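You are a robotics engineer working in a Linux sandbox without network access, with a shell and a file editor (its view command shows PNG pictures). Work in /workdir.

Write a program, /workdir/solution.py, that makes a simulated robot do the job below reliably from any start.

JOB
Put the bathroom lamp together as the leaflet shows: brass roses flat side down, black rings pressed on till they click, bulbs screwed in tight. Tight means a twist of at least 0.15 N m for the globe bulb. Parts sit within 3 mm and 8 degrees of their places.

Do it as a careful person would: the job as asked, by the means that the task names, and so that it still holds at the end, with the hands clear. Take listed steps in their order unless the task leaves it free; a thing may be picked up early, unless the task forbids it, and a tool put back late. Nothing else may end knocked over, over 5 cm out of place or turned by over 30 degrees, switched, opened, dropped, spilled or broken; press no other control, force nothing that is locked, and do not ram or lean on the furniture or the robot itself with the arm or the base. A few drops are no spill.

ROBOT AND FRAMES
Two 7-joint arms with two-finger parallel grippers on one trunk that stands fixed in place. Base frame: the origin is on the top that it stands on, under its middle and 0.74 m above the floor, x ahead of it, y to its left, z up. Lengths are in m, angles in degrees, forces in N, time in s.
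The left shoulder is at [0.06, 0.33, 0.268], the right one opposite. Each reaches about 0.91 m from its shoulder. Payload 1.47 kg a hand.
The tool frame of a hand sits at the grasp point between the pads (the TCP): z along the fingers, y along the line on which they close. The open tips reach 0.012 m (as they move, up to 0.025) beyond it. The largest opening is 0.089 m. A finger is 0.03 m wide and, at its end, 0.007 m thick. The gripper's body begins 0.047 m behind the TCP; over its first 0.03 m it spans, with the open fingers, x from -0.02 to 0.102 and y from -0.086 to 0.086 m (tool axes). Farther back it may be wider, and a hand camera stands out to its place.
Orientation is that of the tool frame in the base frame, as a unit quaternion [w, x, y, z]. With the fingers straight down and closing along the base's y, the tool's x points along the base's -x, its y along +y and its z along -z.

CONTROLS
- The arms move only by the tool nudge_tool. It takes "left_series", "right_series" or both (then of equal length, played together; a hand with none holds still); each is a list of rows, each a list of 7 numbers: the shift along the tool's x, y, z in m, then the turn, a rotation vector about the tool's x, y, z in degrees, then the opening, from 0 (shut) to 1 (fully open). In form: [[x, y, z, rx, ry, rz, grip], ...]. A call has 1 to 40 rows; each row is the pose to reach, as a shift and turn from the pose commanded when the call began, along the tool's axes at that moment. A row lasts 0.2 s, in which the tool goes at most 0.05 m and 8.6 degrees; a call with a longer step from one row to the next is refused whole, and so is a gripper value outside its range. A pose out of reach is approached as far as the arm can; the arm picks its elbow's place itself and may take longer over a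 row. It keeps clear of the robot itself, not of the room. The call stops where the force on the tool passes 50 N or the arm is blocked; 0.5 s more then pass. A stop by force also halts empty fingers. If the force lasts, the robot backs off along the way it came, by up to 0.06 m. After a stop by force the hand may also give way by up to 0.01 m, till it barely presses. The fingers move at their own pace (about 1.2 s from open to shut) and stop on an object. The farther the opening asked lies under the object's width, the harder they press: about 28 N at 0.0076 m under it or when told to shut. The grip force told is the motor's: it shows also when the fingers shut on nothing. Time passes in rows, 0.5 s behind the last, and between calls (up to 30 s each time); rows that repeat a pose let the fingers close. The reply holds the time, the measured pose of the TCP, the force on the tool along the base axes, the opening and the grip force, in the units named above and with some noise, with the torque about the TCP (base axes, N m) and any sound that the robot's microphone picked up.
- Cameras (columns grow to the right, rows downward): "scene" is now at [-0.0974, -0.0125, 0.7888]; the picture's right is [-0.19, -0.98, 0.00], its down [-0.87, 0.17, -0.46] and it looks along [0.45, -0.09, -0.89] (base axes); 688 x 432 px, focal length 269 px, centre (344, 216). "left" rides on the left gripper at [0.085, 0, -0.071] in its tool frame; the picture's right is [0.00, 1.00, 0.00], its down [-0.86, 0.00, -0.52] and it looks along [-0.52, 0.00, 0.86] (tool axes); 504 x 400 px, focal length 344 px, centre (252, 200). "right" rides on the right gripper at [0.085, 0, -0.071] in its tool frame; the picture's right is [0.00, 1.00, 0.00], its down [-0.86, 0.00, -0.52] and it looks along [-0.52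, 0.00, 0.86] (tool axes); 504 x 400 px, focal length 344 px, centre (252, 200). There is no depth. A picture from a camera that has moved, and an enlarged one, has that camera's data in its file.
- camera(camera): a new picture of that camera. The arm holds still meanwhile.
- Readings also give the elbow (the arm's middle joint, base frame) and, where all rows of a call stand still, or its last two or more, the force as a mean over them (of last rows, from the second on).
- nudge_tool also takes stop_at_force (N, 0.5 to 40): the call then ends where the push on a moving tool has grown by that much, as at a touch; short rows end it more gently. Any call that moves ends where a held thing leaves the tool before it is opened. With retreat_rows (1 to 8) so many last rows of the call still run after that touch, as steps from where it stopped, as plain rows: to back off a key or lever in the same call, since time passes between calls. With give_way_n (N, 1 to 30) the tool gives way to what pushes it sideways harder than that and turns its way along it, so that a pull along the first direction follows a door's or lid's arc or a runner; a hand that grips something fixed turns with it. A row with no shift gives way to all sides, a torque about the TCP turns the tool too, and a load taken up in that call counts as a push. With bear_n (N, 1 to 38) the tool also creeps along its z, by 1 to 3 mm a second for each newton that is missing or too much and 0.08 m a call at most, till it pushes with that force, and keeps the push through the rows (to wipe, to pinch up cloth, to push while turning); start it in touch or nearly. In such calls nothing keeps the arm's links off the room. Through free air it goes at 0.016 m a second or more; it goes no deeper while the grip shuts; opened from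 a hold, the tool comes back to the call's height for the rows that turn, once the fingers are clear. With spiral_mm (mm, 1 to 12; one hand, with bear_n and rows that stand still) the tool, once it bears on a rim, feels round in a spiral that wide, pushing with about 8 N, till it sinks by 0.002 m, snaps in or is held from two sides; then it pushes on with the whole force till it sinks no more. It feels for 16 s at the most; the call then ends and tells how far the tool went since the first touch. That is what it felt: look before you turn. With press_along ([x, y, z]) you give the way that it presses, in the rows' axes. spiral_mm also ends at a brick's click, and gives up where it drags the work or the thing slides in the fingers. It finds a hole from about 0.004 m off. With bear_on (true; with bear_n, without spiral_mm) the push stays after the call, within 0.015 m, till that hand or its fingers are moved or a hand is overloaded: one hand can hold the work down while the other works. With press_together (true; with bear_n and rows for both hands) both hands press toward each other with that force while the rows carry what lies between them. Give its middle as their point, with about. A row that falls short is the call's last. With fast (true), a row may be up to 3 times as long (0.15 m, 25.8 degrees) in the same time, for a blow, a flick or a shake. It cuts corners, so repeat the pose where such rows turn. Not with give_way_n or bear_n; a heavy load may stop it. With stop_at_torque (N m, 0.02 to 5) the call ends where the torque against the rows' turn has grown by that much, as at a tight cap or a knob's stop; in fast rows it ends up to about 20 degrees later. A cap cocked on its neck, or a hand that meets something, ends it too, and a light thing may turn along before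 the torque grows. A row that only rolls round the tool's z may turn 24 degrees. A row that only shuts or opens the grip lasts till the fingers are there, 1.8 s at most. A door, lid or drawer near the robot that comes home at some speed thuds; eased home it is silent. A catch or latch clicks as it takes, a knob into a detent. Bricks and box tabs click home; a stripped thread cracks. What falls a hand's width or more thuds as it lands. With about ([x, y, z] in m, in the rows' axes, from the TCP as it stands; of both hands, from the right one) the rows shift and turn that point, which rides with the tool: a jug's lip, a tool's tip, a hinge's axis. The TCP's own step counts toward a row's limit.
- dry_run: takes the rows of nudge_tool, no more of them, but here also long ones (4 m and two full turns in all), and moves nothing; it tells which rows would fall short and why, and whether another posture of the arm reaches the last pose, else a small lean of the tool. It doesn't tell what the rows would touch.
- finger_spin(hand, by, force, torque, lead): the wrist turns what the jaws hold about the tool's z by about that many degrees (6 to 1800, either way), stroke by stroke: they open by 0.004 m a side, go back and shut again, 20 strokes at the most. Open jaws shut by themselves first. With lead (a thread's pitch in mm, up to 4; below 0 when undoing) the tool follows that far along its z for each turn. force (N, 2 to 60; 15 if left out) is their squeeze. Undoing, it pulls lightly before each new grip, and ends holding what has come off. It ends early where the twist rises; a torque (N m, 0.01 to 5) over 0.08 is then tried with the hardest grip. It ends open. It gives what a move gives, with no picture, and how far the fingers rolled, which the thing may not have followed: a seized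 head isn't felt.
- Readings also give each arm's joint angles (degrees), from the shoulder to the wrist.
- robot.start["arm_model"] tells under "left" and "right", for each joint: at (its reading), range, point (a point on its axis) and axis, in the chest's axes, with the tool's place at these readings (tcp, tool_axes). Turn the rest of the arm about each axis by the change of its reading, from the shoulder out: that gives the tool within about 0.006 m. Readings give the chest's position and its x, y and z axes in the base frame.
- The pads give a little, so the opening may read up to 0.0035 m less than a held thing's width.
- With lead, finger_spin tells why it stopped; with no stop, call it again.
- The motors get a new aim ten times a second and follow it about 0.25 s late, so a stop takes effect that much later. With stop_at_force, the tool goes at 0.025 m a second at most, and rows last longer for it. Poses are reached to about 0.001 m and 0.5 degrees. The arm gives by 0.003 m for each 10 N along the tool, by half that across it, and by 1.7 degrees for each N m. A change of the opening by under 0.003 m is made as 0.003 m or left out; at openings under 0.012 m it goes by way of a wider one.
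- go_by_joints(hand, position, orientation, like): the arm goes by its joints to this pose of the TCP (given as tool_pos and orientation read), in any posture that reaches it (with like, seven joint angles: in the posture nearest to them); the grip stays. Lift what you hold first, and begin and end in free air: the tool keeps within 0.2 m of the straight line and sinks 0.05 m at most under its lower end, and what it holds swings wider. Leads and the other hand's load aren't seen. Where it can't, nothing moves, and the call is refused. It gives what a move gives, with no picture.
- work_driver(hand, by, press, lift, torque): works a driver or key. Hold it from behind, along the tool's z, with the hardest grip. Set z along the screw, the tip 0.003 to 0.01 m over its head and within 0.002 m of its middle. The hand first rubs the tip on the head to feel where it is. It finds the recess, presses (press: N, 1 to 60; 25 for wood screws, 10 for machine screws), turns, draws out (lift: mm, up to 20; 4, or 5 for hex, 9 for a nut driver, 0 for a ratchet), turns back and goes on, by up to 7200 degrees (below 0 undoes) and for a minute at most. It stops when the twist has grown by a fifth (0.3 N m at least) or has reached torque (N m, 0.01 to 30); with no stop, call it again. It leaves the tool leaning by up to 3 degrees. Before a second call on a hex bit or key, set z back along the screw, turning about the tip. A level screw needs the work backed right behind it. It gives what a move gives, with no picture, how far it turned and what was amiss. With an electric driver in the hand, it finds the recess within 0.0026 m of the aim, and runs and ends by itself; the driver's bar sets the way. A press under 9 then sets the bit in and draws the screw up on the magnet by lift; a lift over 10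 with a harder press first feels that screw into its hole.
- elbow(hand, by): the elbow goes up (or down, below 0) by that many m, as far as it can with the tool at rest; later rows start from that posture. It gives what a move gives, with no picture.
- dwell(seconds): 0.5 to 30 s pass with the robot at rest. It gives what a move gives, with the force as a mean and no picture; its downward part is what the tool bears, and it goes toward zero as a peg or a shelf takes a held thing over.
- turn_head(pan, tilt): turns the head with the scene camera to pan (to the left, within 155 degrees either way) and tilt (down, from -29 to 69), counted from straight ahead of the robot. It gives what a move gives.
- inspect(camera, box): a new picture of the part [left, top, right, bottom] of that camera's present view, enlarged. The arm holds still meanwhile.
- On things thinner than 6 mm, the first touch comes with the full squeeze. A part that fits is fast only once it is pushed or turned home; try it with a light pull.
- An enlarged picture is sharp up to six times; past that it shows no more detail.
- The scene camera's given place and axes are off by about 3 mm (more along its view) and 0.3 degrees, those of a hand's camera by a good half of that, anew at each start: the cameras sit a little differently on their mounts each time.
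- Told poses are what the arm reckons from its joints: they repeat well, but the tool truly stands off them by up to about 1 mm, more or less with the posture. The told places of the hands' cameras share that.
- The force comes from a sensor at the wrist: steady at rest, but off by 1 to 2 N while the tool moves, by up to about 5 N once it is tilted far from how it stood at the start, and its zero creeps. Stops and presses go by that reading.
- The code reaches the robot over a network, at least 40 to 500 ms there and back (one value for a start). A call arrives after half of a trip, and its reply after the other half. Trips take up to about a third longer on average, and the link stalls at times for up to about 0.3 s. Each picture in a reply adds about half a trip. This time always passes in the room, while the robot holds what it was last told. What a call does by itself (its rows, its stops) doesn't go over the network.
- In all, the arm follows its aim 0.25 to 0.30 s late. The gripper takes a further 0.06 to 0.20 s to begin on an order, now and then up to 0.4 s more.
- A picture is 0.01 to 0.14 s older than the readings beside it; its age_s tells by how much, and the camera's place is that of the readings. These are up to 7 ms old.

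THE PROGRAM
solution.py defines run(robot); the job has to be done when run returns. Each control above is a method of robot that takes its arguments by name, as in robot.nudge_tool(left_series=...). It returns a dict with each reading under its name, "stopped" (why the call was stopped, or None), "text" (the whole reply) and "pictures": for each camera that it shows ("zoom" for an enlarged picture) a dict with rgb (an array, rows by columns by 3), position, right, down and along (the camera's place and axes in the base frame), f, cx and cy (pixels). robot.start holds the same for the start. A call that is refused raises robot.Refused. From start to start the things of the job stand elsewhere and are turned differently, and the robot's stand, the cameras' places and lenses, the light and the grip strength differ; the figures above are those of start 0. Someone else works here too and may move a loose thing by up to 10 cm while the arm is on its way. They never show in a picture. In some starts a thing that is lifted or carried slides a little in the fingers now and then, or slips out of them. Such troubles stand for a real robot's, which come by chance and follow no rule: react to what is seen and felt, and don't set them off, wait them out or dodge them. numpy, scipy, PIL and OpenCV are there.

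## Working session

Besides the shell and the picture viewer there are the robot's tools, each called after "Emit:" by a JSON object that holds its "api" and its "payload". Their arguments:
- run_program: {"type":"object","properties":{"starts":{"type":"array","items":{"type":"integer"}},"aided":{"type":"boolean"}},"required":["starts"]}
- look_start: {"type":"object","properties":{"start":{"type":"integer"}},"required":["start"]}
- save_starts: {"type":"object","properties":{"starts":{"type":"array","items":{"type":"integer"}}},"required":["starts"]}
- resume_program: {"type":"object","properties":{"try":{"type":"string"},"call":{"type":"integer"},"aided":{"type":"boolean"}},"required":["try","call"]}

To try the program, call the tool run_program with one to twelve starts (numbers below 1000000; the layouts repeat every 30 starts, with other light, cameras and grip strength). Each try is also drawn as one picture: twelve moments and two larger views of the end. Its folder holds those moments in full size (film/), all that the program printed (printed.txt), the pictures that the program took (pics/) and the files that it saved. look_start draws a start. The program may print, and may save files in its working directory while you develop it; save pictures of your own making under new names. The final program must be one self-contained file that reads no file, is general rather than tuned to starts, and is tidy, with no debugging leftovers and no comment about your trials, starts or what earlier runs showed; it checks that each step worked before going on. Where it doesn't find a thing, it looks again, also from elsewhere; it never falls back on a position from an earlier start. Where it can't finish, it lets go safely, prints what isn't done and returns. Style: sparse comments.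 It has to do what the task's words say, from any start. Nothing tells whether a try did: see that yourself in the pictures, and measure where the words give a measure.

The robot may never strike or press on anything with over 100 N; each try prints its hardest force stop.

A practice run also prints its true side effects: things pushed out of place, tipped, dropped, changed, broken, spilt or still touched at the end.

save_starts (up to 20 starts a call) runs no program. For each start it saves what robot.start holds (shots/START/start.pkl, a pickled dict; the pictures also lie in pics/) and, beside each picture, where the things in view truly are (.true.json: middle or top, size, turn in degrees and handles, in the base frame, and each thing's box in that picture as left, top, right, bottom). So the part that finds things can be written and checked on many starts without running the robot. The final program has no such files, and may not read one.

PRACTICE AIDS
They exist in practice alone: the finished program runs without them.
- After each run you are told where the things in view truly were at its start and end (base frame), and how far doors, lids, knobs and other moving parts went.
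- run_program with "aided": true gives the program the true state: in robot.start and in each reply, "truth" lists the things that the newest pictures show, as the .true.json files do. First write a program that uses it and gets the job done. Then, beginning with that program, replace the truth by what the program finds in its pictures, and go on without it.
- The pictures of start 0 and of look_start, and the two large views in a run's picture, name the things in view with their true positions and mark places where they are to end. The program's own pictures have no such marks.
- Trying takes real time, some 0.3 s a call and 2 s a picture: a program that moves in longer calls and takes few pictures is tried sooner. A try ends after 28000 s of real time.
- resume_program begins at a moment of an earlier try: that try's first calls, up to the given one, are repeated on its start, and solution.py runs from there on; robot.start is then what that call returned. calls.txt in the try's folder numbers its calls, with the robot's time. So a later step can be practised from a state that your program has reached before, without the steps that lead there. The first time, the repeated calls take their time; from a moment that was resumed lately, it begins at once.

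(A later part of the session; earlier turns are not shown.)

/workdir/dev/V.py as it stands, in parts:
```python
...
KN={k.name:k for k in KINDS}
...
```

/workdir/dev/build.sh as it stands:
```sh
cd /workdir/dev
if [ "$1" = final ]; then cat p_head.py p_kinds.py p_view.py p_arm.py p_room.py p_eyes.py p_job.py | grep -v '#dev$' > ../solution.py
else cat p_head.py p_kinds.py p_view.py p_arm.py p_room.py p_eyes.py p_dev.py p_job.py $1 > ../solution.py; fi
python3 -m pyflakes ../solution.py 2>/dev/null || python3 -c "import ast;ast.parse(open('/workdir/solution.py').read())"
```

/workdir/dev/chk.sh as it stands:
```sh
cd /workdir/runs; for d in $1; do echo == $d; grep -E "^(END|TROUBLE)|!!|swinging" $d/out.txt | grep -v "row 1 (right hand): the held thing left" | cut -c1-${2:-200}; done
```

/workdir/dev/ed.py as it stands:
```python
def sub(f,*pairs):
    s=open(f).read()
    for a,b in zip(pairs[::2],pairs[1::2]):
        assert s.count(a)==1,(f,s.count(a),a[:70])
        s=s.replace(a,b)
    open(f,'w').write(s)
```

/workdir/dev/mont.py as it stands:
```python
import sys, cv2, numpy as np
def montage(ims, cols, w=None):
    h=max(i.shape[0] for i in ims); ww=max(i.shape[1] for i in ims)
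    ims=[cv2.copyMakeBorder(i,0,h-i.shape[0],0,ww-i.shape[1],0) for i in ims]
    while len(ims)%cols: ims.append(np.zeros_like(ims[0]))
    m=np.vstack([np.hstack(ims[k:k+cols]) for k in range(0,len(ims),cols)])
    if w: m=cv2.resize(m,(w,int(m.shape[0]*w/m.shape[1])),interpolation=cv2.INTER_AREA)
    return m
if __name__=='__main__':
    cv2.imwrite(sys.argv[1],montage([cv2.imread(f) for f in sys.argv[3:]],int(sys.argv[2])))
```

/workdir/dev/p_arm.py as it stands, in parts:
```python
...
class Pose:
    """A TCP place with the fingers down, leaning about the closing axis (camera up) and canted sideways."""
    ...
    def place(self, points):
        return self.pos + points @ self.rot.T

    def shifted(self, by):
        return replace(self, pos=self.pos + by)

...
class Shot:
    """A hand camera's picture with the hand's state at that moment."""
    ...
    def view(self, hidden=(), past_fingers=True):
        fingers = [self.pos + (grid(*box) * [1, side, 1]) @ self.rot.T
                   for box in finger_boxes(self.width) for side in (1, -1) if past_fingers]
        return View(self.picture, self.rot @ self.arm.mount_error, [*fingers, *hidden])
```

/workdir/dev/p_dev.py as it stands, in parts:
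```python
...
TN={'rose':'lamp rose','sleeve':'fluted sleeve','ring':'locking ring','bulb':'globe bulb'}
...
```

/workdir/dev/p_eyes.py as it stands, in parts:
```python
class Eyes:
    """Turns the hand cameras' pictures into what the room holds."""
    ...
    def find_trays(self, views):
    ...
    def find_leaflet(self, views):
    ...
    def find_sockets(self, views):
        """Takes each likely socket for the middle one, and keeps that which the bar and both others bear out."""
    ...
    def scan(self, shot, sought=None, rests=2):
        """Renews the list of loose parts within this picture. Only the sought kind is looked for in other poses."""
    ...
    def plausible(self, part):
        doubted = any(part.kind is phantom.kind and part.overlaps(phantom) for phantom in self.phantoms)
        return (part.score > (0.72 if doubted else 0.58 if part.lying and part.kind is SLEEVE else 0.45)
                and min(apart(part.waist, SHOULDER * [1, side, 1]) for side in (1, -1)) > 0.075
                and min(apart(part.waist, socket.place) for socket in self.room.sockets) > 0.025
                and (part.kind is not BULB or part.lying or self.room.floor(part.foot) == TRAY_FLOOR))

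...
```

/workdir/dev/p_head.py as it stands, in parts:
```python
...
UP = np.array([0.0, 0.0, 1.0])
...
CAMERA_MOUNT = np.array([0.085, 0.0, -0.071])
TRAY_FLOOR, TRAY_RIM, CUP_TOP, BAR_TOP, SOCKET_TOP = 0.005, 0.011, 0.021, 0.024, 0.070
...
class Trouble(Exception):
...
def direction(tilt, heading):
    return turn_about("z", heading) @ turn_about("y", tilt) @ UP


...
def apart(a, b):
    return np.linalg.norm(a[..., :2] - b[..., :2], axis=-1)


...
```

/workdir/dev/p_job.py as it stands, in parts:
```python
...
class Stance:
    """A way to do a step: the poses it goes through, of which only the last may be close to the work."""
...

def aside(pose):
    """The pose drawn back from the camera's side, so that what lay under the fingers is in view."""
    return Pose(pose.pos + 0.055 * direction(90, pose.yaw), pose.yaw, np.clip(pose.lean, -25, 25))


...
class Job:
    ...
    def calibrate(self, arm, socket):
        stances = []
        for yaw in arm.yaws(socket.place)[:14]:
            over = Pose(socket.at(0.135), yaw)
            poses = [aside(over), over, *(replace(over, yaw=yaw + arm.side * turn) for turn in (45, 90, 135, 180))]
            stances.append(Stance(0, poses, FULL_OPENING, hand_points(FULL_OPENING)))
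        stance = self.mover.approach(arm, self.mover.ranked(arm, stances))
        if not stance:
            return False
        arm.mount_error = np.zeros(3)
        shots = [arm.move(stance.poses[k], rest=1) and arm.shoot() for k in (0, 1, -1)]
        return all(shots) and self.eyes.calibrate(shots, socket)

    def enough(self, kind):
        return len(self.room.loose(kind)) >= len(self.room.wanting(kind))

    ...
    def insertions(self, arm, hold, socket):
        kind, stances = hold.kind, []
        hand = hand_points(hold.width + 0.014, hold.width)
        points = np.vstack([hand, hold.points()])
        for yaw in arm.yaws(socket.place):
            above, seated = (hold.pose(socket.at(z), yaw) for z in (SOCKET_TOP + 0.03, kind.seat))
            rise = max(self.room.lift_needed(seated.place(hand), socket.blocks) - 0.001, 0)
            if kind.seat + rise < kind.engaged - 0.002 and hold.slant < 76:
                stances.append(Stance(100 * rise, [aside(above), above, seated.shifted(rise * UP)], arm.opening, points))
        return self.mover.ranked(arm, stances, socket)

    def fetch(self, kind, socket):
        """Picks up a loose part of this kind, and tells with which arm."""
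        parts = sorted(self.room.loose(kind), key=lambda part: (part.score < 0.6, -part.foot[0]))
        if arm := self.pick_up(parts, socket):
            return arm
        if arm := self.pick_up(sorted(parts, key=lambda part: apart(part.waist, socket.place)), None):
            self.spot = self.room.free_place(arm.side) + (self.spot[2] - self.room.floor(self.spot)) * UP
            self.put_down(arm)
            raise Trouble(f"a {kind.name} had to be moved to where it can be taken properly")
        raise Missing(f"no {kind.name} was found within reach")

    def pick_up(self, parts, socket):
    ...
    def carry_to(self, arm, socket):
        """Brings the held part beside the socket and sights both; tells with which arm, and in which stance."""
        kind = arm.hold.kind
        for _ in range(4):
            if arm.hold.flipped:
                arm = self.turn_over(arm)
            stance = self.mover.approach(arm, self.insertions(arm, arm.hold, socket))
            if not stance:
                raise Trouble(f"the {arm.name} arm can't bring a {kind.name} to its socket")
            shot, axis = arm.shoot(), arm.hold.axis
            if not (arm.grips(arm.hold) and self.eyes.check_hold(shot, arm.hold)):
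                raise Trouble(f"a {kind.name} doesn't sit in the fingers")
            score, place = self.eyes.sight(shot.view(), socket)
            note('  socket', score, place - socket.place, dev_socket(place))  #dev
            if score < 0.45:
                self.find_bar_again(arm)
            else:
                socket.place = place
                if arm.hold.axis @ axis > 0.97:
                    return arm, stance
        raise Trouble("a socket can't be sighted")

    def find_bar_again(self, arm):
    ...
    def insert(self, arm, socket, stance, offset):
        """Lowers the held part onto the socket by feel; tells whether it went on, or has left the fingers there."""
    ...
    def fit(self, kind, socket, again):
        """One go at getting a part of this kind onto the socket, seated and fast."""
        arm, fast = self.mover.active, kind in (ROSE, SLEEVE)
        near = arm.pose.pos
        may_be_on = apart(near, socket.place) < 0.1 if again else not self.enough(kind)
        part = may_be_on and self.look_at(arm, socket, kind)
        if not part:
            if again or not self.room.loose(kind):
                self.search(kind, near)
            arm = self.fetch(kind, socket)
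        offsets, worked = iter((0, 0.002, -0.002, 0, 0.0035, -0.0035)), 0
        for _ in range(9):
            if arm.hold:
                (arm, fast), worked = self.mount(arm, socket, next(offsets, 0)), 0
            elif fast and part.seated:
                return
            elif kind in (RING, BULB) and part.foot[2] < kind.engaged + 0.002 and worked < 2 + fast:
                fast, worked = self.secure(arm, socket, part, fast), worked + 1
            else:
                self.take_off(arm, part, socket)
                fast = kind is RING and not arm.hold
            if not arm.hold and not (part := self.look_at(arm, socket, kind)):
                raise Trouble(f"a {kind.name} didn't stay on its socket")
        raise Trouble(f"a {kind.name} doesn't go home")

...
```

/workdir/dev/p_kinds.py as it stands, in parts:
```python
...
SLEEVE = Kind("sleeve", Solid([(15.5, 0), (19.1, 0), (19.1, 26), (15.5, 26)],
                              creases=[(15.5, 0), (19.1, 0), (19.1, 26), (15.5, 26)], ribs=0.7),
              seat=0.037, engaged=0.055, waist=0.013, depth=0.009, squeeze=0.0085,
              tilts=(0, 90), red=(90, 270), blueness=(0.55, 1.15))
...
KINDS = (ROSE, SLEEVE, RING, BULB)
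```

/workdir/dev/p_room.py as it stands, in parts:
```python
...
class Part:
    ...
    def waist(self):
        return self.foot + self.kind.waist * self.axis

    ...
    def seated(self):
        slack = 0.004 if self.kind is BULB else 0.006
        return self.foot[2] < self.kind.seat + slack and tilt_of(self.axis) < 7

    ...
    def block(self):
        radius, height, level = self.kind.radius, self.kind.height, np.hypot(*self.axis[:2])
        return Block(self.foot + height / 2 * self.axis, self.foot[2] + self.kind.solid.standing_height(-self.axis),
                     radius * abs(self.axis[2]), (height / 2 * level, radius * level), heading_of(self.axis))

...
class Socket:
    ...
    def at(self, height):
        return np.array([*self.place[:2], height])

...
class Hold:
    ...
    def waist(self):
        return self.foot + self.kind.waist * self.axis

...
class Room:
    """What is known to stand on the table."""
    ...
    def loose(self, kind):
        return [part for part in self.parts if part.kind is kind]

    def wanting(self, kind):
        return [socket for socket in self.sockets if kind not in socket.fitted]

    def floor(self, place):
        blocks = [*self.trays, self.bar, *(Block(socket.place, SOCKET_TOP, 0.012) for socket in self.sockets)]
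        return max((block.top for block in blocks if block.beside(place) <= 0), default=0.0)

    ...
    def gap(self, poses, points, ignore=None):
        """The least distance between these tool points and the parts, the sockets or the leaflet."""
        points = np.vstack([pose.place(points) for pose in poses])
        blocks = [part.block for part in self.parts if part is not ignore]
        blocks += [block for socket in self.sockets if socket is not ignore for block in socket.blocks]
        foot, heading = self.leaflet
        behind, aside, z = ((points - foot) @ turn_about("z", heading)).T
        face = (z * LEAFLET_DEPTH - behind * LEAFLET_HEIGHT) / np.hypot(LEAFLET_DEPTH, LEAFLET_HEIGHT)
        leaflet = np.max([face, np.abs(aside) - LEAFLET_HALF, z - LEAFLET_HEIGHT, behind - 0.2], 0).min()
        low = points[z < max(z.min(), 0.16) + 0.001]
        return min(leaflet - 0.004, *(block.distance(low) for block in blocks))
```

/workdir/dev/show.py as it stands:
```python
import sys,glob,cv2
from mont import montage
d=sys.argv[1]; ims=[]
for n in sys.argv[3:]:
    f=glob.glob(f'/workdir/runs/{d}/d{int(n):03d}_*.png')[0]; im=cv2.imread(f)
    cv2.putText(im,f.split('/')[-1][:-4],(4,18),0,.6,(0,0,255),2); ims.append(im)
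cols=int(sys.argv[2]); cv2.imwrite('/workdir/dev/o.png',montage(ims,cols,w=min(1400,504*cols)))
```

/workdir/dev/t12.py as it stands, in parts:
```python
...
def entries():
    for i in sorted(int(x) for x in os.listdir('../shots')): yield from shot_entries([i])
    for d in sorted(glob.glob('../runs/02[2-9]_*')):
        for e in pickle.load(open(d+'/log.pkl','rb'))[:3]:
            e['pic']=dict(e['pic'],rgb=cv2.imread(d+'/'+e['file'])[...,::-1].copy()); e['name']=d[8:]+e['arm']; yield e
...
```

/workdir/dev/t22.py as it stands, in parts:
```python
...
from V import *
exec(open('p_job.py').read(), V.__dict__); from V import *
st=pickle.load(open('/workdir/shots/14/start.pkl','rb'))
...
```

```bash
cd /workdir/runs; grep "^scan" 032_start46/out.txt | sed -n '3,7p' | cut -c1-330; echo; sed -n '/^BULB/,$p' 032_start43/out.txt | cut -c1-190 | head -22;  echo; sed -n '/^BULB/,$p' 032_start45/out.txt | grep -E "socket|carry" | cut -c1-150 | head -12
```

```text
scan rose 0.93@0.473,0.222 0.84@0.297,0.209 0.83@0.384,0.214 | sleeve 0.94@0.291,0.295 0.92@0.380,0.301 0.78@0.467,0.304 0.49@0.397,-0.036 | ring 0.84@0.373,-0.368 0.83@0.286,-0.382 0.81@0.459,-0.353 | bulb 0.75@0.387,-0.451 0.74@0.300,-0.465 0.57@0.473,-0.436
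scan rose 0.94@0.240,0.459 0.92@0.297,0.209 | sleeve 0.92@0.380,0.301 0.91@0.292,0.295 0.78@0.467,0.304 0.49@0.397,-0.036 | ring 0.84@0.373,-0.368 0.83@0.286,-0.382 0.81@0.459,-0.353 | bulb 0.75@0.387,-0.451 0.74@0.300,-0.465 0.57@0.473,-0.436
scan rose 0.90@0.241,0.120 0.84@0.239,0.460 | sleeve 0.85@0.379,0.301 0.85@0.291,0.296 0.78@0.467,0.304 0.49@0.397,-0.036 | ring 0.84@0.373,-0.368 0.83@0.286,-0.382 0.81@0.459,-0.353 | bulb 0.75@0.387,-0.451 0.74@0.300,-0.465 0.57@0.473,-0.436
scan rose 0.89@0.240,0.120 0.84@0.239,0.460 | sleeve 0.87@0.291,0.296 0.84@0.379,0.302 0.78@0.467,0.304 0.49@0.397,-0.036 | ring 0.84@0.373,-0.368 0.83@0.286,-0.382 0.81@0.459,-0.353 | bulb 0.75@0.387,-0.451 0.74@0.300,-0.465 0.57@0.473,-0.436
scan rose 0.89@0.240,0.120 0.85@0.239,0.459 | sleeve 0.85@0.291,0.295 0.83@0.379,0.301 0.78@0.467,0.304 0.49@0.397,-0.036 | ring 0.84@0.373,-0.368 0.83@0.286,-0.382 0.81@0.459,-0.353 | bulb 0.75@0.387,-0.451 0.74@0.300,-0.465 0.57@0.473,-0.436

BULB [0.2598, 0.0947, 0.024] t 318.1
 stance right cost 1.0551 angles [-138.0, 0.0, 0.0] turn 125 wrist 0.2309 open 0.0612 via 0 z 0.1602 t 319.2
  [d039 aim_at]
  examine [0.87, 0.29, 0.21, 0.18] [0.3539, -0.397, 0.005] [0.0, 0.0, 1.0] ERR [-0.1, -1.0, 0.0] tilt 0/0
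  gripped 0.0445 17.8 [-0.9, -0.3, -0.1]
 stance right cost 0.1876 angles [-70.0, -0.0, -0.0] turn 135 wrist 0.4045 open 0.0402 via 0 z 0.1652 t 331.0
  [d040 carry_to]
  hold 0.666 [-0.0, 0.0, 0.0004] free 0.7136 [0.0004, -0.0008, 0.0008] 1.3679 ERR [0.3, -0.3, -0.1] tilt 0/1
  socket 0.8743 [0.0001, -0.0001, 0.04] ERR [0.1, -1.1]
  push 0 0.0083 [-0.0002, 0.0003, -0.0192] [-0.7, -0.5, 0.7] False
  spin  720.0 [0.2596, 0.0955, 0.1191] []
  spin the twist at the wrist rose to the torque asked for 330.0 [0.2601, 0.0956, 0.1176] []
  [d041 look_at]
  on socket 0.9472 [0.0005, 0.0004, 0.0005] ERR [0.3, 0.0, 0.0] tilt 0/0
BULB [0.2904, -0.0112, 0.024] t 430.9
 stance right cost 1.2415 angles [-141.0, 0.0, 0.0] turn 125 wrist 0.1472 open 0.0612 via 0 z 0.1602 t 430.9
  [d042 aim_at]
  examine [0.86, 0.21, 0.16, 0.24] [0.2662, -0.3907, 0.005] [0.0, 0.0, 1.0] ERR [0.2, -0.7, 0.0] tilt 0/0
  gripped 0.0445 18.4 [-0.6, 0.0, -0.3]
 stance right cost 0.1689 angles [-91.0, -0.0, -0.0] turn 145 wrist 0.3311 open 0.0402 via 0 z 0.1652 t 443.9
  [d043 carry_to]
  hold 0.6001 [-0.0, 0.0002, -0.0001] free 0.7405 [-0.0007, -0.0009, 0.0005] 0.0 ERR [0.9, -0.2, -0.7] tilt 0/2

  [d040 carry_to]
  socket 0.8822 [0.0002, -0.0001, 0.04] ERR [1.3, 0.1]
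  on socket 0.9511 [-0.0004, 0.0005, -0.0005] ERR [0.2, -0.6, -1.0] tilt 0/0
  [d043 carry_to]
  socket 0.8462 [0.0, 0.0005, 0.04] ERR [0.5, -0.3]
  on socket 0.9465 [-0.0001, 0.0004, -0.0004] ERR [0.5, 0.1, -0.8] tilt 0/0
  [d046 carry_to]
  socket 0.0 [0.0, 0.0, 0.0] ERR [-0.4, -0.7]
sockets [4.12, 3.28, 2.52, 2.33, 2.12] 0.903 [0.262, -0.0753, 0.064] 0.8828 [0.2567, 0.0349, 0.0505] 0.7679 [0.2512, 0.1443, 0.0505]
  [d048 carry_to]
  socket 0.0 [0.0, 0.0, 0.0] ERR [0.2, -0.4]
sockets [4.13, 2.5, 2.49, 2.3, 2.13] 0.8901 [0.2622, -0.0754, 0.064] 0.8806 [0.257, 0.0347, 0.0505] 0.7622 [0.2515, 0.144, 0.0505]
```

```bash
cd /workdir/runs; grep -B3 -A3 -m2 "socket 0.0 " 032_start43/out.txt | cut -c1-170; grep -B3 -m1 "socket 0.0 " 032_start45/out.txt | cut -c1-170; cd ../dev; python3 show.py ../runs/032_start43 2 46 48 >/dev/null 2>&1 || cat show.py
```

```text
 stance right cost 0.3292 angles [-116.0, -25.0, -0.0] turn 155 wrist 0.3808 open 0.0402 via 0 z 0.1644 t 547.7
  [d046 carry_to]
  hold 0.4945 [-0.0003, 0.0009, -0.0006] free 0.6964 [-0.0013, 0.001, 0.0004] 0.0 ERR [-0.3, -0.5, 0.3] tilt 0/0
  socket 0.0 [0.0, 0.0, 0.0] ERR [1.0, -0.3]
  [d047 find_bar_again]
sockets [4.04, 2.72, 2.32, 1.77, 1.7] 0.8771 [0.3216, -0.1169, 0.064] 0.9519 [0.2904, -0.0111, 0.0505] 0.6477 [0.26, 0.0941, 0.0505]
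 stance right cost 0.2635 angles [-26.0, -25.0, 0.0] turn 66 wrist 0.2403 open 0.0402 via 0 z 0.1643 t 558.3
  [d048 carry_to]
  hold 0.5316 [-0.0002, -0.001, -0.0004] free 0.6883 [-0.0009, -0.0008, 0.0002] 0.0 ERR [1.2, -1.1, -0.5] tilt 0/0
  socket 0.0 [0.0, 0.0, 0.0] ERR [1.3, -0.2]
  [d049 find_bar_again]
sockets [4.04, 2.55, 2.3, 1.76, 1.57] 0.8889 [0.3216, -0.1172, 0.064] 0.9535 [0.2908, -0.0113, 0.0505] 0.6239 [0.2598, 0.094, 0.0505]
 stance right cost 0.263 angles [-26.0, -25.0, -0.0] turn 66 wrist 0.2408 open 0.0402 via 0 z 0.1641 t 565.9
 stance right cost 0.3506 angles [-133.0, -25.0, -0.0] turn 185 wrist 0.377 open 0.0402 via 0 z 0.1644 t 636.4
  [d046 carry_to]
  hold 0.4568 [-0.0002, 0.0006, -0.0005] free 0.7059 [-0.0012, 0.0009, 0.0013] 0.0 ERR [-0.6, -0.3, -0.9] tilt 0/1
  socket 0.0 [0.0, 0.0, 0.0] ERR [-0.4, -0.7]
```

View /workdir/dev/o.png

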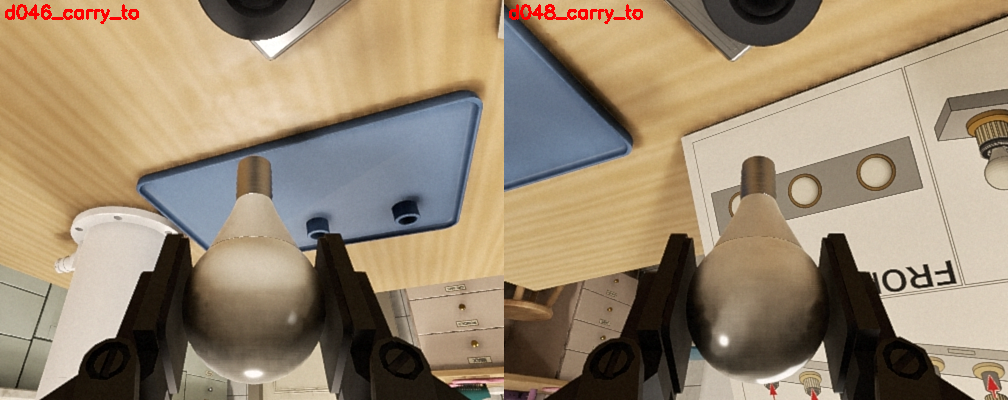

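```bash
cd /workdir/runs; grep -B17 -m1 "can't get at it" 032_start46/out.txt | grep -v "^  \[d" | cut -c1-150; echo; grep -B5 -m1 "met something" 032_start46/out.txt | cut -c1-150; echo; grep -B4 -m1 "blocked" 032_start43/out.txt | cut -c1-420;  grep -B4 -m1 "blocked" 032_start45/out.txt | cut -c1-200
```

```text
 stance left cost 0.1667 angles [76.0, 20.0, 0.0] turn 114 wrist 0.3503 open 0.0888 via 0 z 0.3542 t 362.4
scan rose 0.89@0.240,0.120 0.85@0.239,0.459 | sleeve 0.85@0.291,0.295 0.83@0.379,0.301 0.78@0.467,0.304 0.49@0.397,-0.036 | ring 0.84@0.373,-0.368 0.8
 stance left cost 2.5693 angles [86.0, 0.0, 0.0] turn 135 wrist 0.2005 open 0.0694 via 0 z 0.113 t 366.2
  tipped 0.8686 0.0253 [-0.0002, -0.0011, 0.0019]
  examine [0.86, 0.76] [0.2394, 0.1206, 0.0] [0.0, 0.0, 1.0] ERR [-0.6, 0.6, -0.5] tilt 0/0
  gripped 0.0538 22.5 [0.0, 0.6, 1.4]
 stance left cost 0.3539 angles [16.0, 0.0, 0.0] turn 65 wrist 0.2006 open 0.0444 via 0 z 0.113 t 411.5
TROUBLE a rose had to be moved to where it can be taken properly t 421.7 [0.2408, 0.1194, 0.0229]
 stance left cost 0.2581 angles [96.0, 20.0, 0.0] turn 137 wrist 0.3242 open 0.0888 via 0 z 0.3542 t 424.2
scan rose 0.87@0.240,0.119/180 0.85@0.239,0.459 | sleeve 0.87@0.291,0.296 0.82@0.379,0.301 0.78@0.467,0.304 0.49@0.397,-0.036 | ring 0.84@0.373,-0.368
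 stance left cost 1.3496 angles [85.0, 0.0, 0.0] turn 135 wrist 0.2017 open 0.0694 via 0 z 0.113 t 429.7
  tipped 0.8536 0.3763 [-0.0, -0.001, 0.0018]
  examine [0.85, 0.76] [0.24, 0.1193, 0.0] [0.0, 0.0, 1.0] ERR [-1.0, 0.3, -0.5] tilt 0/0
TROUBLE a rose lies where the fingers can't get at it t 438.3 [0.2402, 0.1187, 0.113]

  on socket 0.0 [-0.0003, 0.0019, 0.0314] ERR [167.9, -53.3, 54.9] tilt 0/0
 stance left cost 2.9613 angles [161.0, 0.0, -0.0] turn 125 wrist 0.1445 open 0.0694 via 0 z 0.113 t 619.1
  [d031 aim_at]
  tipped 0.9299 0.3658 [0.0009, -0.0004, 0.0019]
  examine [0.93, 0.68] [0.2396, 0.4593, 0.0] [0.0, 0.0, 1.0] ERR [-0.4, 0.3, -0.5] tilt 0/0
TROUBLE the fingers met something beside a rose t 630.6 [0.2404, 0.4596, 0.0314]

sockets [4.02, 2.77, 2.29, 1.79, 1.67] 0.8673 [0.3213, -0.1169, 0.064] 0.9467 [0.2904, -0.0111, 0.0505] 0.6314 [0.2596, 0.0938, 0.0505]
TROUBLE a socket can't be sighted t 973.9 [0.3456, 0.0, 0.3542]
 stance right cost 1.1628 angles [-160.0, -25.0, 0.0] turn 136 wrist 0.1565 open 0.0402 via 0 z 0.1596 t 973.9
 stance right cost 0.0516 angles [-155.0, 20.0, 0.0] turn 115 wrist 0.3276 open 0.0888 via 0 z 0.3542 t 988.4
  !! [-31.0, -68.8, 16.5, 166.1, 3.5, 92.8, -48.1] ['stops so far: 1', "stopped in row 4 (right hand): the arm was blocked (arm near the robot's body); the commanded pose is now the measured one"]
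sockets [4.12, 2.46, 2.41, 2.12, 1.99] 0.8866 [0.262, -0.0752, 0.064] 0.8812 [0.2568, 0.0349, 0.0505] 0.7641 [0.2512, 0.1443, 0.0505]
TROUBLE a socket can't be sighted t 673.7 [0.3456, 0.0, 0.3542]
 stance right cost 0.3408 angles [-130.0, -25.0, 0.0] turn 127 wrist 0.1499 open 0.0402 via 0 z 0.1601 t 673.7
 stance right cost 0.0534 angles [-148.0, 20.0, 0.0] turn 126 wrist 0.3255 open 0.0888 via 0 z 0.3542 t 689.9
  !! [4.6, -80.6, -4.9, 160.7, -6.7, 102.0, -38.8] ['stops so far: 1', "stopped in row 7 (right hand): the arm was blocked (arm near the robot's body); the commanded pose is now the measured one"]
```

```bash
cd /workdir/dev; cat > /tmp/e.py <<'EOF'
import sys; sys.path.insert(0,'/workdir/dev')
from ed import sub
sub('p_eyes.py','''(0.72 if doubted else 0.58 if part.lying and part.kind is SLEEVE else 0.45)''','''(0.72 if doubted else 0.45)''')
sub('p_room.py','''    def wanting(self, kind):''','''    def credible(self, part):
        """Outside the trays a part has to be seen well, as the bar's reflections can pass for one."""
        return part.score > 0.62 or self.floor(part.waist) == TRAY_FLOOR

    def wanting(self, kind):''',
'''for part in self.parts if part is not ignore]''','''for part in self.parts if part is not ignore and self.credible(part)]''')
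sub('p_job.py','''def aside(pose):
    """The pose drawn back from the camera's side, so that what lay under the fingers is in view."""
    return Pose(pose.pos + 0.055 * direction(90, pose.yaw), pose.yaw, np.clip(pose.lean, -25, 25))
''','''def sighting(pose, socket):
    """The pose moved aside, so that the camera sees the socket past the fingers and what they hold."""
    pose = Pose(pose.pos, pose.yaw, np.clip(pose.lean, -25, 25))
    eye, ray = pose.place(CAMERA_MOUNT), pose.rot @ direction(-13, 0)
    return pose.shifted(socket.at(SOCKET_TOP) - eye - ray * (SOCKET_TOP - eye[2]) / ray[2])
''',
'''poses = [aside(over), over, *(''','''poses = [sighting(over, socket), over, *(''',
'''                stances.append(Stance(100 * rise, [aside(above), above, seated.shifted(rise * UP)], arm.opening, points))
''','''                poses = [sighting(above, socket), above, seated.shifted(rise * UP)]
                stances.append(Stance(100 * rise, poses, arm.opening, points))
''',
'''        return len(self.room.loose(kind)) >= len(self.room.wanting(kind))''','''        return sum(map(self.room.credible, self.room.loose(kind))) >= len(self.room.wanting(kind))''',
'''key=lambda part: (part.score < 0.6, -part.foot[0]))''','''key=lambda part: (not self.room.credible(part), -part.foot[0]))''',
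'''        if arm := self.pick_up(sorted(parts, key=lambda part: apart(part.waist, socket.place)), None):
''','''        awkward = [part for part in parts if part.lying or apart(part.waist, socket.place) < 0.1]
        if arm := self.pick_up(sorted(awkward, key=lambda part: apart(part.waist, socket.place)), None):
''',
'''            if again or not self.room.loose(kind):''','''            if again or not any(map(self.room.credible, self.room.loose(kind))):''',
'''        kind = arm.hold.kind
        for _ in range(4):
            if arm.hold.flipped:''','''        kind, surveyed = arm.hold.kind, False
        for _ in range(5):
            if arm.hold.flipped:''',
'''            if score < 0.45:
                self.find_bar_again(arm)
            else:
                socket.place = place
                if arm.hold.axis @ axis > 0.97:
                    return arm, stance
        raise Trouble("a socket can't be sighted")''','''            if score > 0.45:
                socket.place = place
            if score <= 0.45 and not surveyed:
                self.find_bar_again(arm)
                surveyed = True
            elif arm.hold.axis @ axis > 0.97:
                return arm, stance
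        raise Trouble(f"a {kind.name} keeps turning in the fingers")''')
EOF
python3 /tmp/e.py; cat > t23.py <<'EOF'
import V, sys, pickle, types, glob, re
from V import *
from multiprocessing import Pool
V.note=lambda *a:None; V.dev_report=lambda r:""; V.dev_error=lambda p:""
def shot(e): return Shot(types.SimpleNamespace(mount_error=e['delta']),e['pic'],e['pos'],e['rot'],e['width'])
def work(d):
    L=list(entries(d)); S=[e for e in L if e['tag']=='survey']; dl={e['arm']:e['delta'] for e in L}
    for e in S: e['delta']=dl[e['arm']]
    room=Room(); eyes=Eyes(room); views=[shot(e).view() for e in S]
    if not (eyes.find_leaflet(views) and eyes.find_sockets(views)): return []
    eyes.find_trays(views); out=[]
    D=[e for e in L if e['tag'] in('look_down_on',)]
    for e in S+D[::max(1,len(D)//4)]:
        if e['sockets']:
            for s,(p,f) in zip(room.sockets,e['sockets']): s.place=p; s.fitted=[KN[k] for k in f]
        room.parts=[]; sought=None if e['tag']=='survey' else next((k for k in KINDS if room.wanting(k)),None)
        eyes.scan(shot(e),sought)
        for p in room.parts:
            ds=[(apart(p.block.centre,np.array(t['centre'])),t['name']) for t in e['truth'] if t['name'] in TN.values()]
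            d,n=min(ds+[(1,'')])
            out.append((e['name'],p.kind.name,round(float(p.score),2),'true' if d<.015 and n==TN[p.kind.name] else 'mis:'+n if d<.015 else 'false',room.floor(p.waist)==TRAY_FLOOR,p.lying,p.waist[:2].round(2).tolist()))
    return out
if __name__=='__main__':
    ds=[d.split('/')[-1] for d in sorted(glob.glob('../runs/'+sys.argv[1]))]
    with Pool(2) as p: R=sum(p.map(work,ds,chunksize=1),[])
    for tray in (True,False):
        for cls in ('true','false'):
            s=[r[2] for r in R if r[4]==tray and r[3]==cls]
            print('tray' if tray else 'off',cls,len(s),np.percentile(s,[0,5,50,95,100]).round(2) if s else '')
    for r in R:
        if r[3].startswith('mis') or r[3]=='false' and (r[4] or r[2]>.53) or r[3]=='true' and not r[4] and r[2]<.66: print(r)
EOF
time OMP_NUM_THREADS=1 timeout 575 python3 t23.py '0[23][2-8]_*'
```

```text
tray true 629 [0.46 0.67 0.86 0.95 0.97]
tray false 12 [0.52 0.53 0.76 0.9  0.94]
off true 26 [0.52 0.64 0.85 0.96 0.97]
off false 15 [0.46 0.46 0.49 0.94 0.95]
('024_start4/d002_survey', 'ring', 0.47, 'mis:fluted sleeve', True, np.False_, [0.19, 0.3])
('024_start4/d002_survey', 'ring', 0.46, 'mis:fluted sleeve', True, np.False_, [0.28, 0.3])
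('025_start11/d002_survey', 'ring', 0.47, 'mis:fluted sleeve', True, np.False_, [0.31, 0.31])
('025_start4/d002_survey', 'ring', 0.46, 'mis:fluted sleeve', True, np.False_, [0.2, 0.3])
('026_start17/d021_look_down_on', 'rose', 0.87, 'false', True, np.False_, [0.38, 0.28])
('026_start17/d021_look_down_on', 'rose', 0.86, 'false', True, np.False_, [0.29, 0.29])
('026_start17/d021_look_down_on', 'sleeve', 0.95, 'false', False, np.False_, [0.26, 0.19])
('026_start17/d021_look_down_on', 'sleeve', 0.81, 'false', True, np.False_, [0.3, 0.37])
('026_start17/d021_look_down_on', 'sleeve', 0.53, 'false', True, np.False_, [0.38, 0.37])
('027_start12/d045_look_down_on', 'sleeve', 0.73, 'false', False, np.False_, [0.6, 0.32])
('027_start12/d061_look_down_on', 'bulb', 0.94, 'false', True, np.False_, [0.37, -0.27])
('027_start12/d061_look_down_on', 'ring', 0.8, 'false', True, np.False_, [0.28, -0.18])
('027_start12/d061_look_down_on', 'bulb', 0.72, 'false', True, np.False_, [0.28, -0.27])
('027_start12/d061_look_down_on', 'bulb', 0.61, 'false', True, np.False_, [0.43, -0.18])
('027_start13/d068_look_down_on', 'ring', 0.94, 'false', False, np.False_, [0.25, -0.16])
('027_start13/d068_look_down_on', 'ring', 0.8, 'false', True, np.False_, [0.18, -0.3])
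('027_start13/d068_look_down_on', 'bulb', 0.59, 'false', True, np.False_, [0.35, -0.4])
('027_start13/d068_look_down_on', 'bulb', 0.54, 'false', True, np.False_, [0.27, -0.39])
('027_start13/d068_look_down_on', 'bulb', 0.52, 'false', True, np.False_, [0.18, -0.38])
('028_start14/d028_look_down_on', 'sleeve', 0.52, 'true', False, np.True_, [0.45, 0.13])
('028_start15/d019_look_down_on', 'sleeve', 0.55, 'false', False, np.True_, [0.28, 0.19])
('028_start15/d024_look_down_on', 'sleeve', 0.63, 'true', False, np.False_, [0.4, 0.09])
real	8m2.638s
user	15m25.828s
sys	0m1.528s
```

```bash
cd /workdir/dev; sh build.sh
```

```text
(no output)
```

Emit:
{"api": "run_program", "payload": {"starts": [43,44,46,51,53,54,55], "aided": true}}

```text
start 43: the program ran to its end; ended at 651 s after 302 calls; force stops 0; side effects: none; picture: runs/033_start43/film.png
truly, at the start (base frame, m): lamp bar middle [0.29, -0.01, 0.035], turned -74.0 degrees; lamp rose middle [0.197, 0.271, 0.012], turned -91.0 degrees; fluted sleeve middle [0.199, 0.356, 0.018], turned -91.0 degrees; lamp rose middle [0.285, 0.268, 0.012], turned -91.0 degrees; fluted sleeve middle [0.287, 0.353, 0.018], turned -91.0 degrees; lamp rose middle [0.373, 0.266, 0.012], turned -91.0 degrees; fluted sleeve middle [0.375, 0.351, 0.018], turned -91.0 degrees; locking ring middle [0.185, -0.299, 0.01], turned -94.0 degrees; globe bulb middle [0.178, -0.383, 0.045], turned -94.0 degrees; locking ring middle [0.272, -0.305, 0.01], turned -94.0 degrees; globe bulb middle [0.266, -0.39, 0.045], turned -94.0 degrees; locking ring middle [0.36, -0.312, 0.01], turned -94.0 degrees; globe bulb middle [0.354, -0.396, 0.045], turned -94.0 degrees; bathroom lamp leaflet middle [0.517, -0.02, 0.133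], turned -90.0 degrees; blue sleeve tray middle [0.286, 0.308, 0.006], turned -91.0 degrees; blue bulb tray middle [0.269, -0.35, 0.011], turned -94.0 degrees
truly, at the end (base frame, m): lamp bar middle [0.289, -0.011, 0.035], turned -74.0 degrees; lamp rose middle [0.259, 0.095, 0.031], turned -128.0 degrees; fluted sleeve middle [0.259, 0.095, 0.05], turned -92.0 degrees; lamp rose middle [0.289, -0.011, 0.031], turned -132.0 degrees; fluted sleeve middle [0.289, -0.011, 0.05], turned -94.0 degrees; lamp rose middle [0.319, -0.117, 0.031], turned 168.0 degrees; fluted sleeve middle [0.32, -0.117, 0.05], turned -85.0 degrees; locking ring middle [0.319, -0.116, 0.069], turned -69.0 degrees; globe bulb middle [0.319, -0.116, 0.091], turned 0.0 degrees; locking ring middle [0.289, -0.011, 0.069], turned -96.0 degrees; globe bulb middle [0.289, -0.011, 0.091], turned -34.0 degrees; locking ring middle [0.259, 0.095, 0.069], turned -53.0 degrees; globe bulb middle [0.259, 0.095, 0.091], turned -25.0 degrees; blue bulb tray middle [0.269, -0.35, 0.011], turned -94.0 degrees; blue sleeve tray middle [0.286, 0.308, 0.006], turned -91.0 degrees

start 44: the program ran to its end; ended at 723 s after 305 calls; force stops 0; side effects: none; picture: runs/033_start44/film.png
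truly, at the start (base frame, m): lamp bar middle [0.325, -0.015, 0.035], turned -79.0 degrees; lamp rose middle [0.25, 0.275, 0.012], turned -92.0 degrees; fluted sleeve middle [0.252, 0.36, 0.018], turned -92.0 degrees; lamp rose middle [0.338, 0.273, 0.012], turned -92.0 degrees; fluted sleeve middle [0.34, 0.358, 0.018], turned -92.0 degrees; lamp rose middle [0.426, 0.27, 0.012], turned -92.0 degrees; fluted sleeve middle [0.428, 0.355, 0.018], turned -92.0 degrees; locking ring middle [0.32, -0.285, 0.01], turned -90.0 degrees; globe bulb middle [0.32, -0.37, 0.045], turned -90.0 degrees; locking ring middle [0.408, -0.285, 0.01], turned -90.0 degrees; globe bulb middle [0.408, -0.37, 0.045], turned -90.0 degrees; bathroom lamp leaflet middle [0.567, -0.02, 0.133], turned -90.0 degrees; blue bulb tray middle [0.32, -0.33, 0.011], turned -90.0 degrees; blue sleeve tray middle [0.339, 0.313, 0.006], turned -92.0 degrees
truly, at the end (base frame, m): lamp bar middle [0.325, -0.014, 0.035], turned -79.0 degrees; lamp rose middle [0.304, 0.094, 0.031], turned -69.0 degrees; fluted sleeve middle [0.304, 0.094, 0.05], turned -95.0 degrees; lamp rose middle [0.324, -0.015, 0.031], turned -133.0 degrees; fluted sleeve middle [0.325, -0.014, 0.05], turned -90.0 degrees; lamp rose middle [0.345, -0.122, 0.031], turned 127.0 degrees; fluted sleeve middle [0.345, -0.123, 0.05], turned -154.0 degrees; locking ring middle [0.345, -0.122, 0.069], turned -79.0 degrees; globe bulb middle [0.345, -0.122, 0.091], turned 10.0 degrees; locking ring middle [0.325, -0.014, 0.069], turned -101.0 degrees; globe bulb middle [0.325, -0.014, 0.091], turned -32.0 degrees; locking ring middle [0.304, 0.094, 0.069], turned -48.0 degrees; globe bulb middle [0.304, 0.094, 0.091], turned -32.0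 degrees; blue bulb tray middle [0.32, -0.33, 0.011], turned -90.0 degrees; blue sleeve tray middle [0.339, 0.313, 0.006], turned -92.0 degrees

start 46: the program ran to its end; ended at 804 s after 294 calls; force stops 0; side effects: none; picture: runs/033_start46/film.png
truly, at the start (base frame, m): lamp bar middle [0.422, -0.043, 0.035], turned -83.0 degrees; lamp rose middle [0.297, 0.21, 0.012], turned -86.0 degrees; fluted sleeve middle [0.292, 0.295, 0.018], turned -86.0 degrees; lamp rose middle [0.385, 0.216, 0.012], turned -86.0 degrees; fluted sleeve middle [0.38, 0.301, 0.018], turned -86.0 degrees; lamp rose middle [0.473, 0.221, 0.012], turned -86.0 degrees; fluted sleeve middle [0.468, 0.306, 0.018], turned -86.0 degrees; locking ring middle [0.287, -0.38, 0.01], turned -81.0 degrees; globe bulb middle [0.301, -0.464, 0.045], turned -81.0 degrees; locking ring middle [0.373, -0.366, 0.01], turned -81.0 degrees; globe bulb middle [0.387, -0.45, 0.045], turned -81.0 degrees; locking ring middle [0.46, -0.352, 0.01], turned -81.0 degrees; globe bulb middle [0.474, -0.435, 0.045], turned -81.0 degrees; blue bulb tray middle [0.381, -0.41, 0.011], turned -81.0 degrees; blue sleeve tray middle [0.383, 0.256, 0.006], turned -86.0 degrees; bathroom lamp leaflet middle [0.617, -0.07, 0.133], turned -90.0 degrees
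truly, at the end (base frame, m): lamp bar middle [0.421, -0.043, 0.035], turned -84.0 degrees; lamp rose middle [0.409, 0.066, 0.031], turned -117.0 degrees; fluted sleeve middle [0.409, 0.066, 0.05], turned -84.0 degrees; lamp rose middle [0.422, -0.043, 0.031], turned -92.0 degrees; fluted sleeve middle [0.422, -0.043, 0.05], turned -97.0 degrees; lamp rose middle [0.434, -0.152, 0.031], turned 137.0 degrees; fluted sleeve middle [0.434, -0.153, 0.05], turned -115.0 degrees; locking ring middle [0.434, -0.152, 0.069], turned -103.0 degrees; globe bulb middle [0.434, -0.152, 0.091], turned -23.0 degrees; locking ring middle [0.421, -0.043, 0.069], turned -85.0 degrees; globe bulb middle [0.421, -0.043, 0.091], turned -22.0 degrees; locking ring middle [0.409, 0.066, 0.069], turned -50.0 degrees; globe bulb middle [0.409, 0.066, 0.091], turned -35.0 degrees; blue bulb tray middle [0.381, -0.41, 0.011], turned -81.0 degrees; blue sleeve tray middle [0.383, 0.256, 0.006], turned -86.0 degrees

start 51: the program ran to its end; ended at 837 s after 296 calls; force stops 0; side effects: none; picture: runs/033_start51/film.png
truly, at the start (base frame, m): lamp bar middle [0.282, 0.008, 0.035], turned -92.0 degrees; lamp rose middle [0.219, 0.317, 0.012], turned -85.0 degrees; fluted sleeve middle [0.211, 0.401, 0.018], turned -85.0 degrees; lamp rose middle [0.306, 0.325, 0.012], turned -85.0 degrees; fluted sleeve middle [0.299, 0.409, 0.018], turned -85.0 degrees; lamp rose middle [0.394, 0.333, 0.012], turned -85.0 degrees; fluted sleeve middle [0.386, 0.417, 0.018], turned -85.0 degrees; locking ring middle [0.203, -0.251, 0.01], turned -91.0 degrees; globe bulb middle [0.201, -0.336, 0.045], turned -91.0 degrees; locking ring middle [0.291, -0.253, 0.01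], turned -91.0 degrees; globe bulb middle [0.289, -0.338, 0.045], turned -91.0 degrees; locking ring middle [0.379, -0.255, 0.01], turned -91.0 degrees; globe bulb middle [0.376, -0.34, 0.045], turned -91.0 degrees; bathroom lamp leaflet middle [0.517, 0.03, 0.133], turned -90.0 degrees; blue sleeve tray middle [0.303, 0.365, 0.006], turned -85.0 degrees; blue bulb tray middle [0.29, -0.298, 0.011], turned -91.0 degrees
truly, at the end (base frame, m): lamp bar middle [0.282, 0.009, 0.035], turned -92.0 degrees; lamp rose middle [0.286, 0.118, 0.031], turned -145.0 degrees; fluted sleeve middle [0.286, 0.118, 0.05], turned -144.0 degrees; lamp rose middle [0.282, 0.009, 0.031], turned -128.0 degrees; fluted sleeve middle [0.283, 0.008, 0.05], turned -78.0 degrees; lamp rose middle [0.278, -0.102, 0.031], turned 105.0 degrees; fluted sleeve middle [0.278, -0.102, 0.05], turned -142.0 degrees; locking ring middle [0.279, -0.101, 0.069], turned -54.0 degrees; globe bulb middle [0.279, -0.101, 0.091], turned -53.0 degrees; blue sleeve tray middle [0.303, 0.364, 0.006], turned -85.0 degrees; blue bulb tray middle [0.29, -0.298, 0.011], turned -91.0 degrees

start 53: the program ran to its end; ended at 792 s after 310 calls; force stops 0; side effects: none; picture: runs/033_start53/film.png
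truly, at the start (base frame, m): lamp bar middle [0.248, -0.044, 0.035], turned 85.0 degrees; lamp rose middle [0.19, 0.278, 0.012], turned -94.0 degrees; fluted sleeve middle [0.196, 0.363, 0.018], turned -94.0 degrees; lamp rose middle [0.278, 0.272, 0.012], turned -94.0 degrees; fluted sleeve middle [0.283, 0.357, 0.018], turned -94.0 degrees; lamp rose middle [0.366, 0.267, 0.012], turned -94.0 degrees; fluted sleeve middle [0.371, 0.351, 0.018], turned -94.0 degrees; locking ring middle [0.184, -0.301, 0.01], turned -88.0 degrees; globe bulb middle [0.187, -0.385, 0.045], turned -88.0 degrees; locking ring middle [0.272, -0.298, 0.01], turned -88.0 degrees; globe bulb middle [0.274, -0.383, 0.045], turned -88.0 degrees; locking ring middle [0.36, -0.295, 0.01], turned -88.0 degrees; globe bulb middle [0.362, -0.38, 0.045], turned -88.0 degrees; blue bulb tray middle [0.273, -0.343, 0.011], turned -88.0 degrees; bathroom lamp leaflet middle [0.517, -0.02, 0.133], turned -90.0 degrees; blue sleeve tray middle [0.28, 0.312, 0.006], turned -94.0 degrees
truly, at the end (base frame, m): lamp bar middle [0.248, -0.043, 0.035], turned 85.0 degrees; lamp rose middle [0.257, 0.066, 0.031], turned -103.0 degrees; fluted sleeve middle [0.257, 0.066, 0.05], turned -120.0 degrees; lamp rose middle [0.248, -0.044, 0.031], turned -142.0 degrees; fluted sleeve middle [0.248, -0.044, 0.05], turned -94.0 degrees; lamp rose middle [0.239, -0.153, 0.031], turned 157.0 degrees; fluted sleeve middle [0.238, -0.153, 0.05], turned -123.0 degrees; locking ring middle [0.238, -0.153, 0.069], turned -86.0 degrees; globe bulb middle [0.238, -0.153, 0.091], turned -15.0 degrees; locking ring middle [0.248, -0.043, 0.069], turned -90.0 degrees; globe bulb middle [0.248, -0.043, 0.091], turned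 -28.0 degrees; locking ring middle [0.257, 0.066, 0.069], turned -51.0 degrees; globe bulb middle [0.257, 0.066, 0.091], turned -25.0 degrees; blue bulb tray middle [0.273, -0.343, 0.011], turned -88.0 degrees; blue sleeve tray middle [0.28, 0.312, 0.006], turned -94.0 degrees

start 54: the program ran to its end; ended at 785 s after 366 calls; force stops 1, the hardest at 50 N; side effects: none; picture: runs/033_start54/film.png
truly, at the start (base frame, m): lamp bar middle [0.301, 0.04, 0.035], turned 126.0 degrees; lamp rose middle [0.261, 0.317, 0.012], turned -82.0 degrees; fluted sleeve middle [0.25, 0.402, 0.018], turned -82.0 degrees; lamp rose middle [0.349, 0.329, 0.012], turned -82.0 degrees; fluted sleeve middle [0.337, 0.413, 0.018], turned -82.0 degrees; lamp rose middle [0.436, 0.341, 0.012], turned -82.0 degrees; fluted sleeve middle [0.424, 0.425, 0.018], turned -82.0 degrees; locking ring middle [0.253, -0.259, 0.01], turned -90.0 degrees; globe bulb middle [0.254, -0.344, 0.045], turned -90.0 degrees; locking ring middle [0.341, -0.259, 0.01], turned -90.0 degrees; globe bulb middle [0.342, -0.344, 0.045], turned -90.0 degrees; locking ring middle [0.429, -0.258, 0.01], turned -90.0 degrees; globe bulb middle [0.43, -0.343, 0.045], turned -90.0 degrees; bathroom lamp leaflet middle [0.567, 0.03, 0.133], turned -90.0 degrees; blue sleeve tray middle [0.343, 0.369, 0.006], turned -82.0 degrees; blue bulb tray middle [0.342, -0.304, 0.011], turned -90.0 degrees
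truly, at the end (base frame, m): lamp bar middle [0.3, 0.04, 0.035], turned 126.0 degrees; lamp rose middle [0.236, 0.129, 0.031], turned -109.0 degrees; fluted sleeve middle [0.236, 0.129, 0.05], turned -132.0 degrees; lamp rose middle [0.3, 0.039, 0.031], turned -138.0 degrees; fluted sleeve middle [0.3, 0.039, 0.05], turned -100.0 degrees; lamp rose middle [0.365, -0.05, 0.031], turned -133.0 degrees; fluted sleeve middle [0.365, -0.05, 0.05], turned -96.0 degrees; locking ring middle [0.364, -0.05, 0.069], turned -97.0 degrees; globe bulb middle [0.364, -0.05, 0.091], turned 28.0 degrees; locking ring middle [0.3, 0.04, 0.069], turned -88.0 degrees; globe bulb middle [0.3, 0.04, 0.091], turned -29.0 degrees; locking ring middle [0.236, 0.129, 0.069], turned -52.0 degrees; globe bulb middle [0.236, 0.129, 0.091], turned -16.0 degrees; blue sleeve tray middle [0.343, 0.369, 0.006], turned -82.0 degrees; blue bulb tray middle [0.342, -0.304, 0.011], turned -90.0 degrees

start 55: the program ran to its end; ended at 745 s after 311 calls; force stops 0; side effects: none; picture: runs/033_start55/film.png
truly, at the start (base frame, m): lamp bar middle [0.281, -0.061, 0.035], turned -107.0 degrees; lamp rose middle [0.196, 0.227, 0.012], turned -91.0 degrees; fluted sleeve middle [0.198, 0.312, 0.018], turned -91.0 degrees; lamp rose middle [0.284, 0.226, 0.012], turned -91.0 degrees; fluted sleeve middle [0.286, 0.311, 0.018], turned -91.0 degrees; lamp rose middle [0.372, 0.224, 0.012], turned -91.0 degrees; fluted sleeve middle [0.374, 0.309, 0.018], turned -91.0 degrees; locking ring middle [0.184, -0.377, 0.01], turned -83.0 degrees; globe bulb middle [0.195, -0.462, 0.045], turned -83.0 degrees; locking ring middle [0.272, -0.366, 0.01], turned -83.0 degrees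; globe bulb middle [0.283, -0.45, 0.045], turned -83.0 degrees; locking ring middle [0.359, -0.355, 0.01], turned -83.0 degrees; globe bulb middle [0.37, -0.439, 0.045], turned -83.0 degrees; bathroom lamp leaflet middle [0.498, -0.067, 0.133], turned -87.0 degrees; blue bulb tray middle [0.278, -0.411, 0.011], turned -83.0 degrees; blue sleeve tray middle [0.285, 0.266, 0.006], turned -91.0 degrees
truly, at the end (base frame, m): lamp bar middle [0.282, -0.061, 0.035], turned -107.0 degrees; lamp rose middle [0.314, 0.044, 0.031], turned -103.0 degrees; fluted sleeve middle [0.314, 0.044, 0.05], turned -106.0 degrees; lamp rose middle [0.281, -0.061, 0.031], turned -137.0 degrees; fluted sleeve middle [0.281, -0.061, 0.05], turned -98.0 degrees; lamp rose middle [0.248, -0.166, 0.031], turned -175.0 degrees; fluted sleeve middle [0.249, -0.166, 0.05], turned -146.0 degrees; locking ring middle [0.249, -0.166, 0.069], turned -70.0 degrees; globe bulb middle [0.249, -0.166, 0.091], turned -65.0 degrees; locking ring middle [0.282, -0.061, 0.069], turned -81.0 degrees; globe bulb middle [0.282, -0.061, 0.091], turned -12.0 degrees; locking ring middle [0.314, 0.044, 0.069], turned -61.0 degrees; globe bulb middle [0.314, 0.044, 0.091], turned -37.0 degrees; blue bulb tray middle [0.278, -0.411, 0.011], turned -83.0 degrees; blue sleeve tray middle [0.285, 0.266, 0.006], turned -91.0 degrees
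```

```bash
cd /workdir/dev; sh chk.sh '033_*' 150
```

```text
== 033_start43
END [] 651.2
== 033_start44
END [] 723.2
== 033_start46
END [] 804.1
== 033_start51
END [] 837.0
== 033_start53
TROUBLE the fingers missed a rose t 154.8 [0.1894, 0.2791, 0.0325]
END [] 791.7
== 033_start54
TROUBLE a rose wasn't lifted t 78.8 [0.4349, 0.3413, 0.123]
  !! [-16.7, -9.3, 15.0, 145.6, 3.7, 43.4, 2.4] ['stopped in row 1 (left hand): the held thing left the tool; the commanded pose is now the measured o
 swinging
TROUBLE the fingers missed a rose t 201.1 [0.2572, 0.3214, 0.0313]
  !! [27.4, 19.7, 43.2, 120.9, -18.6, 46.1, -32.0] ['heard: snap', 'stops so far: 1, the hardest at 50 N', 'stopped in row 2 (right hand): the force o
END [] 785.1
== 033_start55
TROUBLE the fingers met something beside a rose t 77.9 [0.3736, 0.2238, 0.036]
END [] 744.6
```

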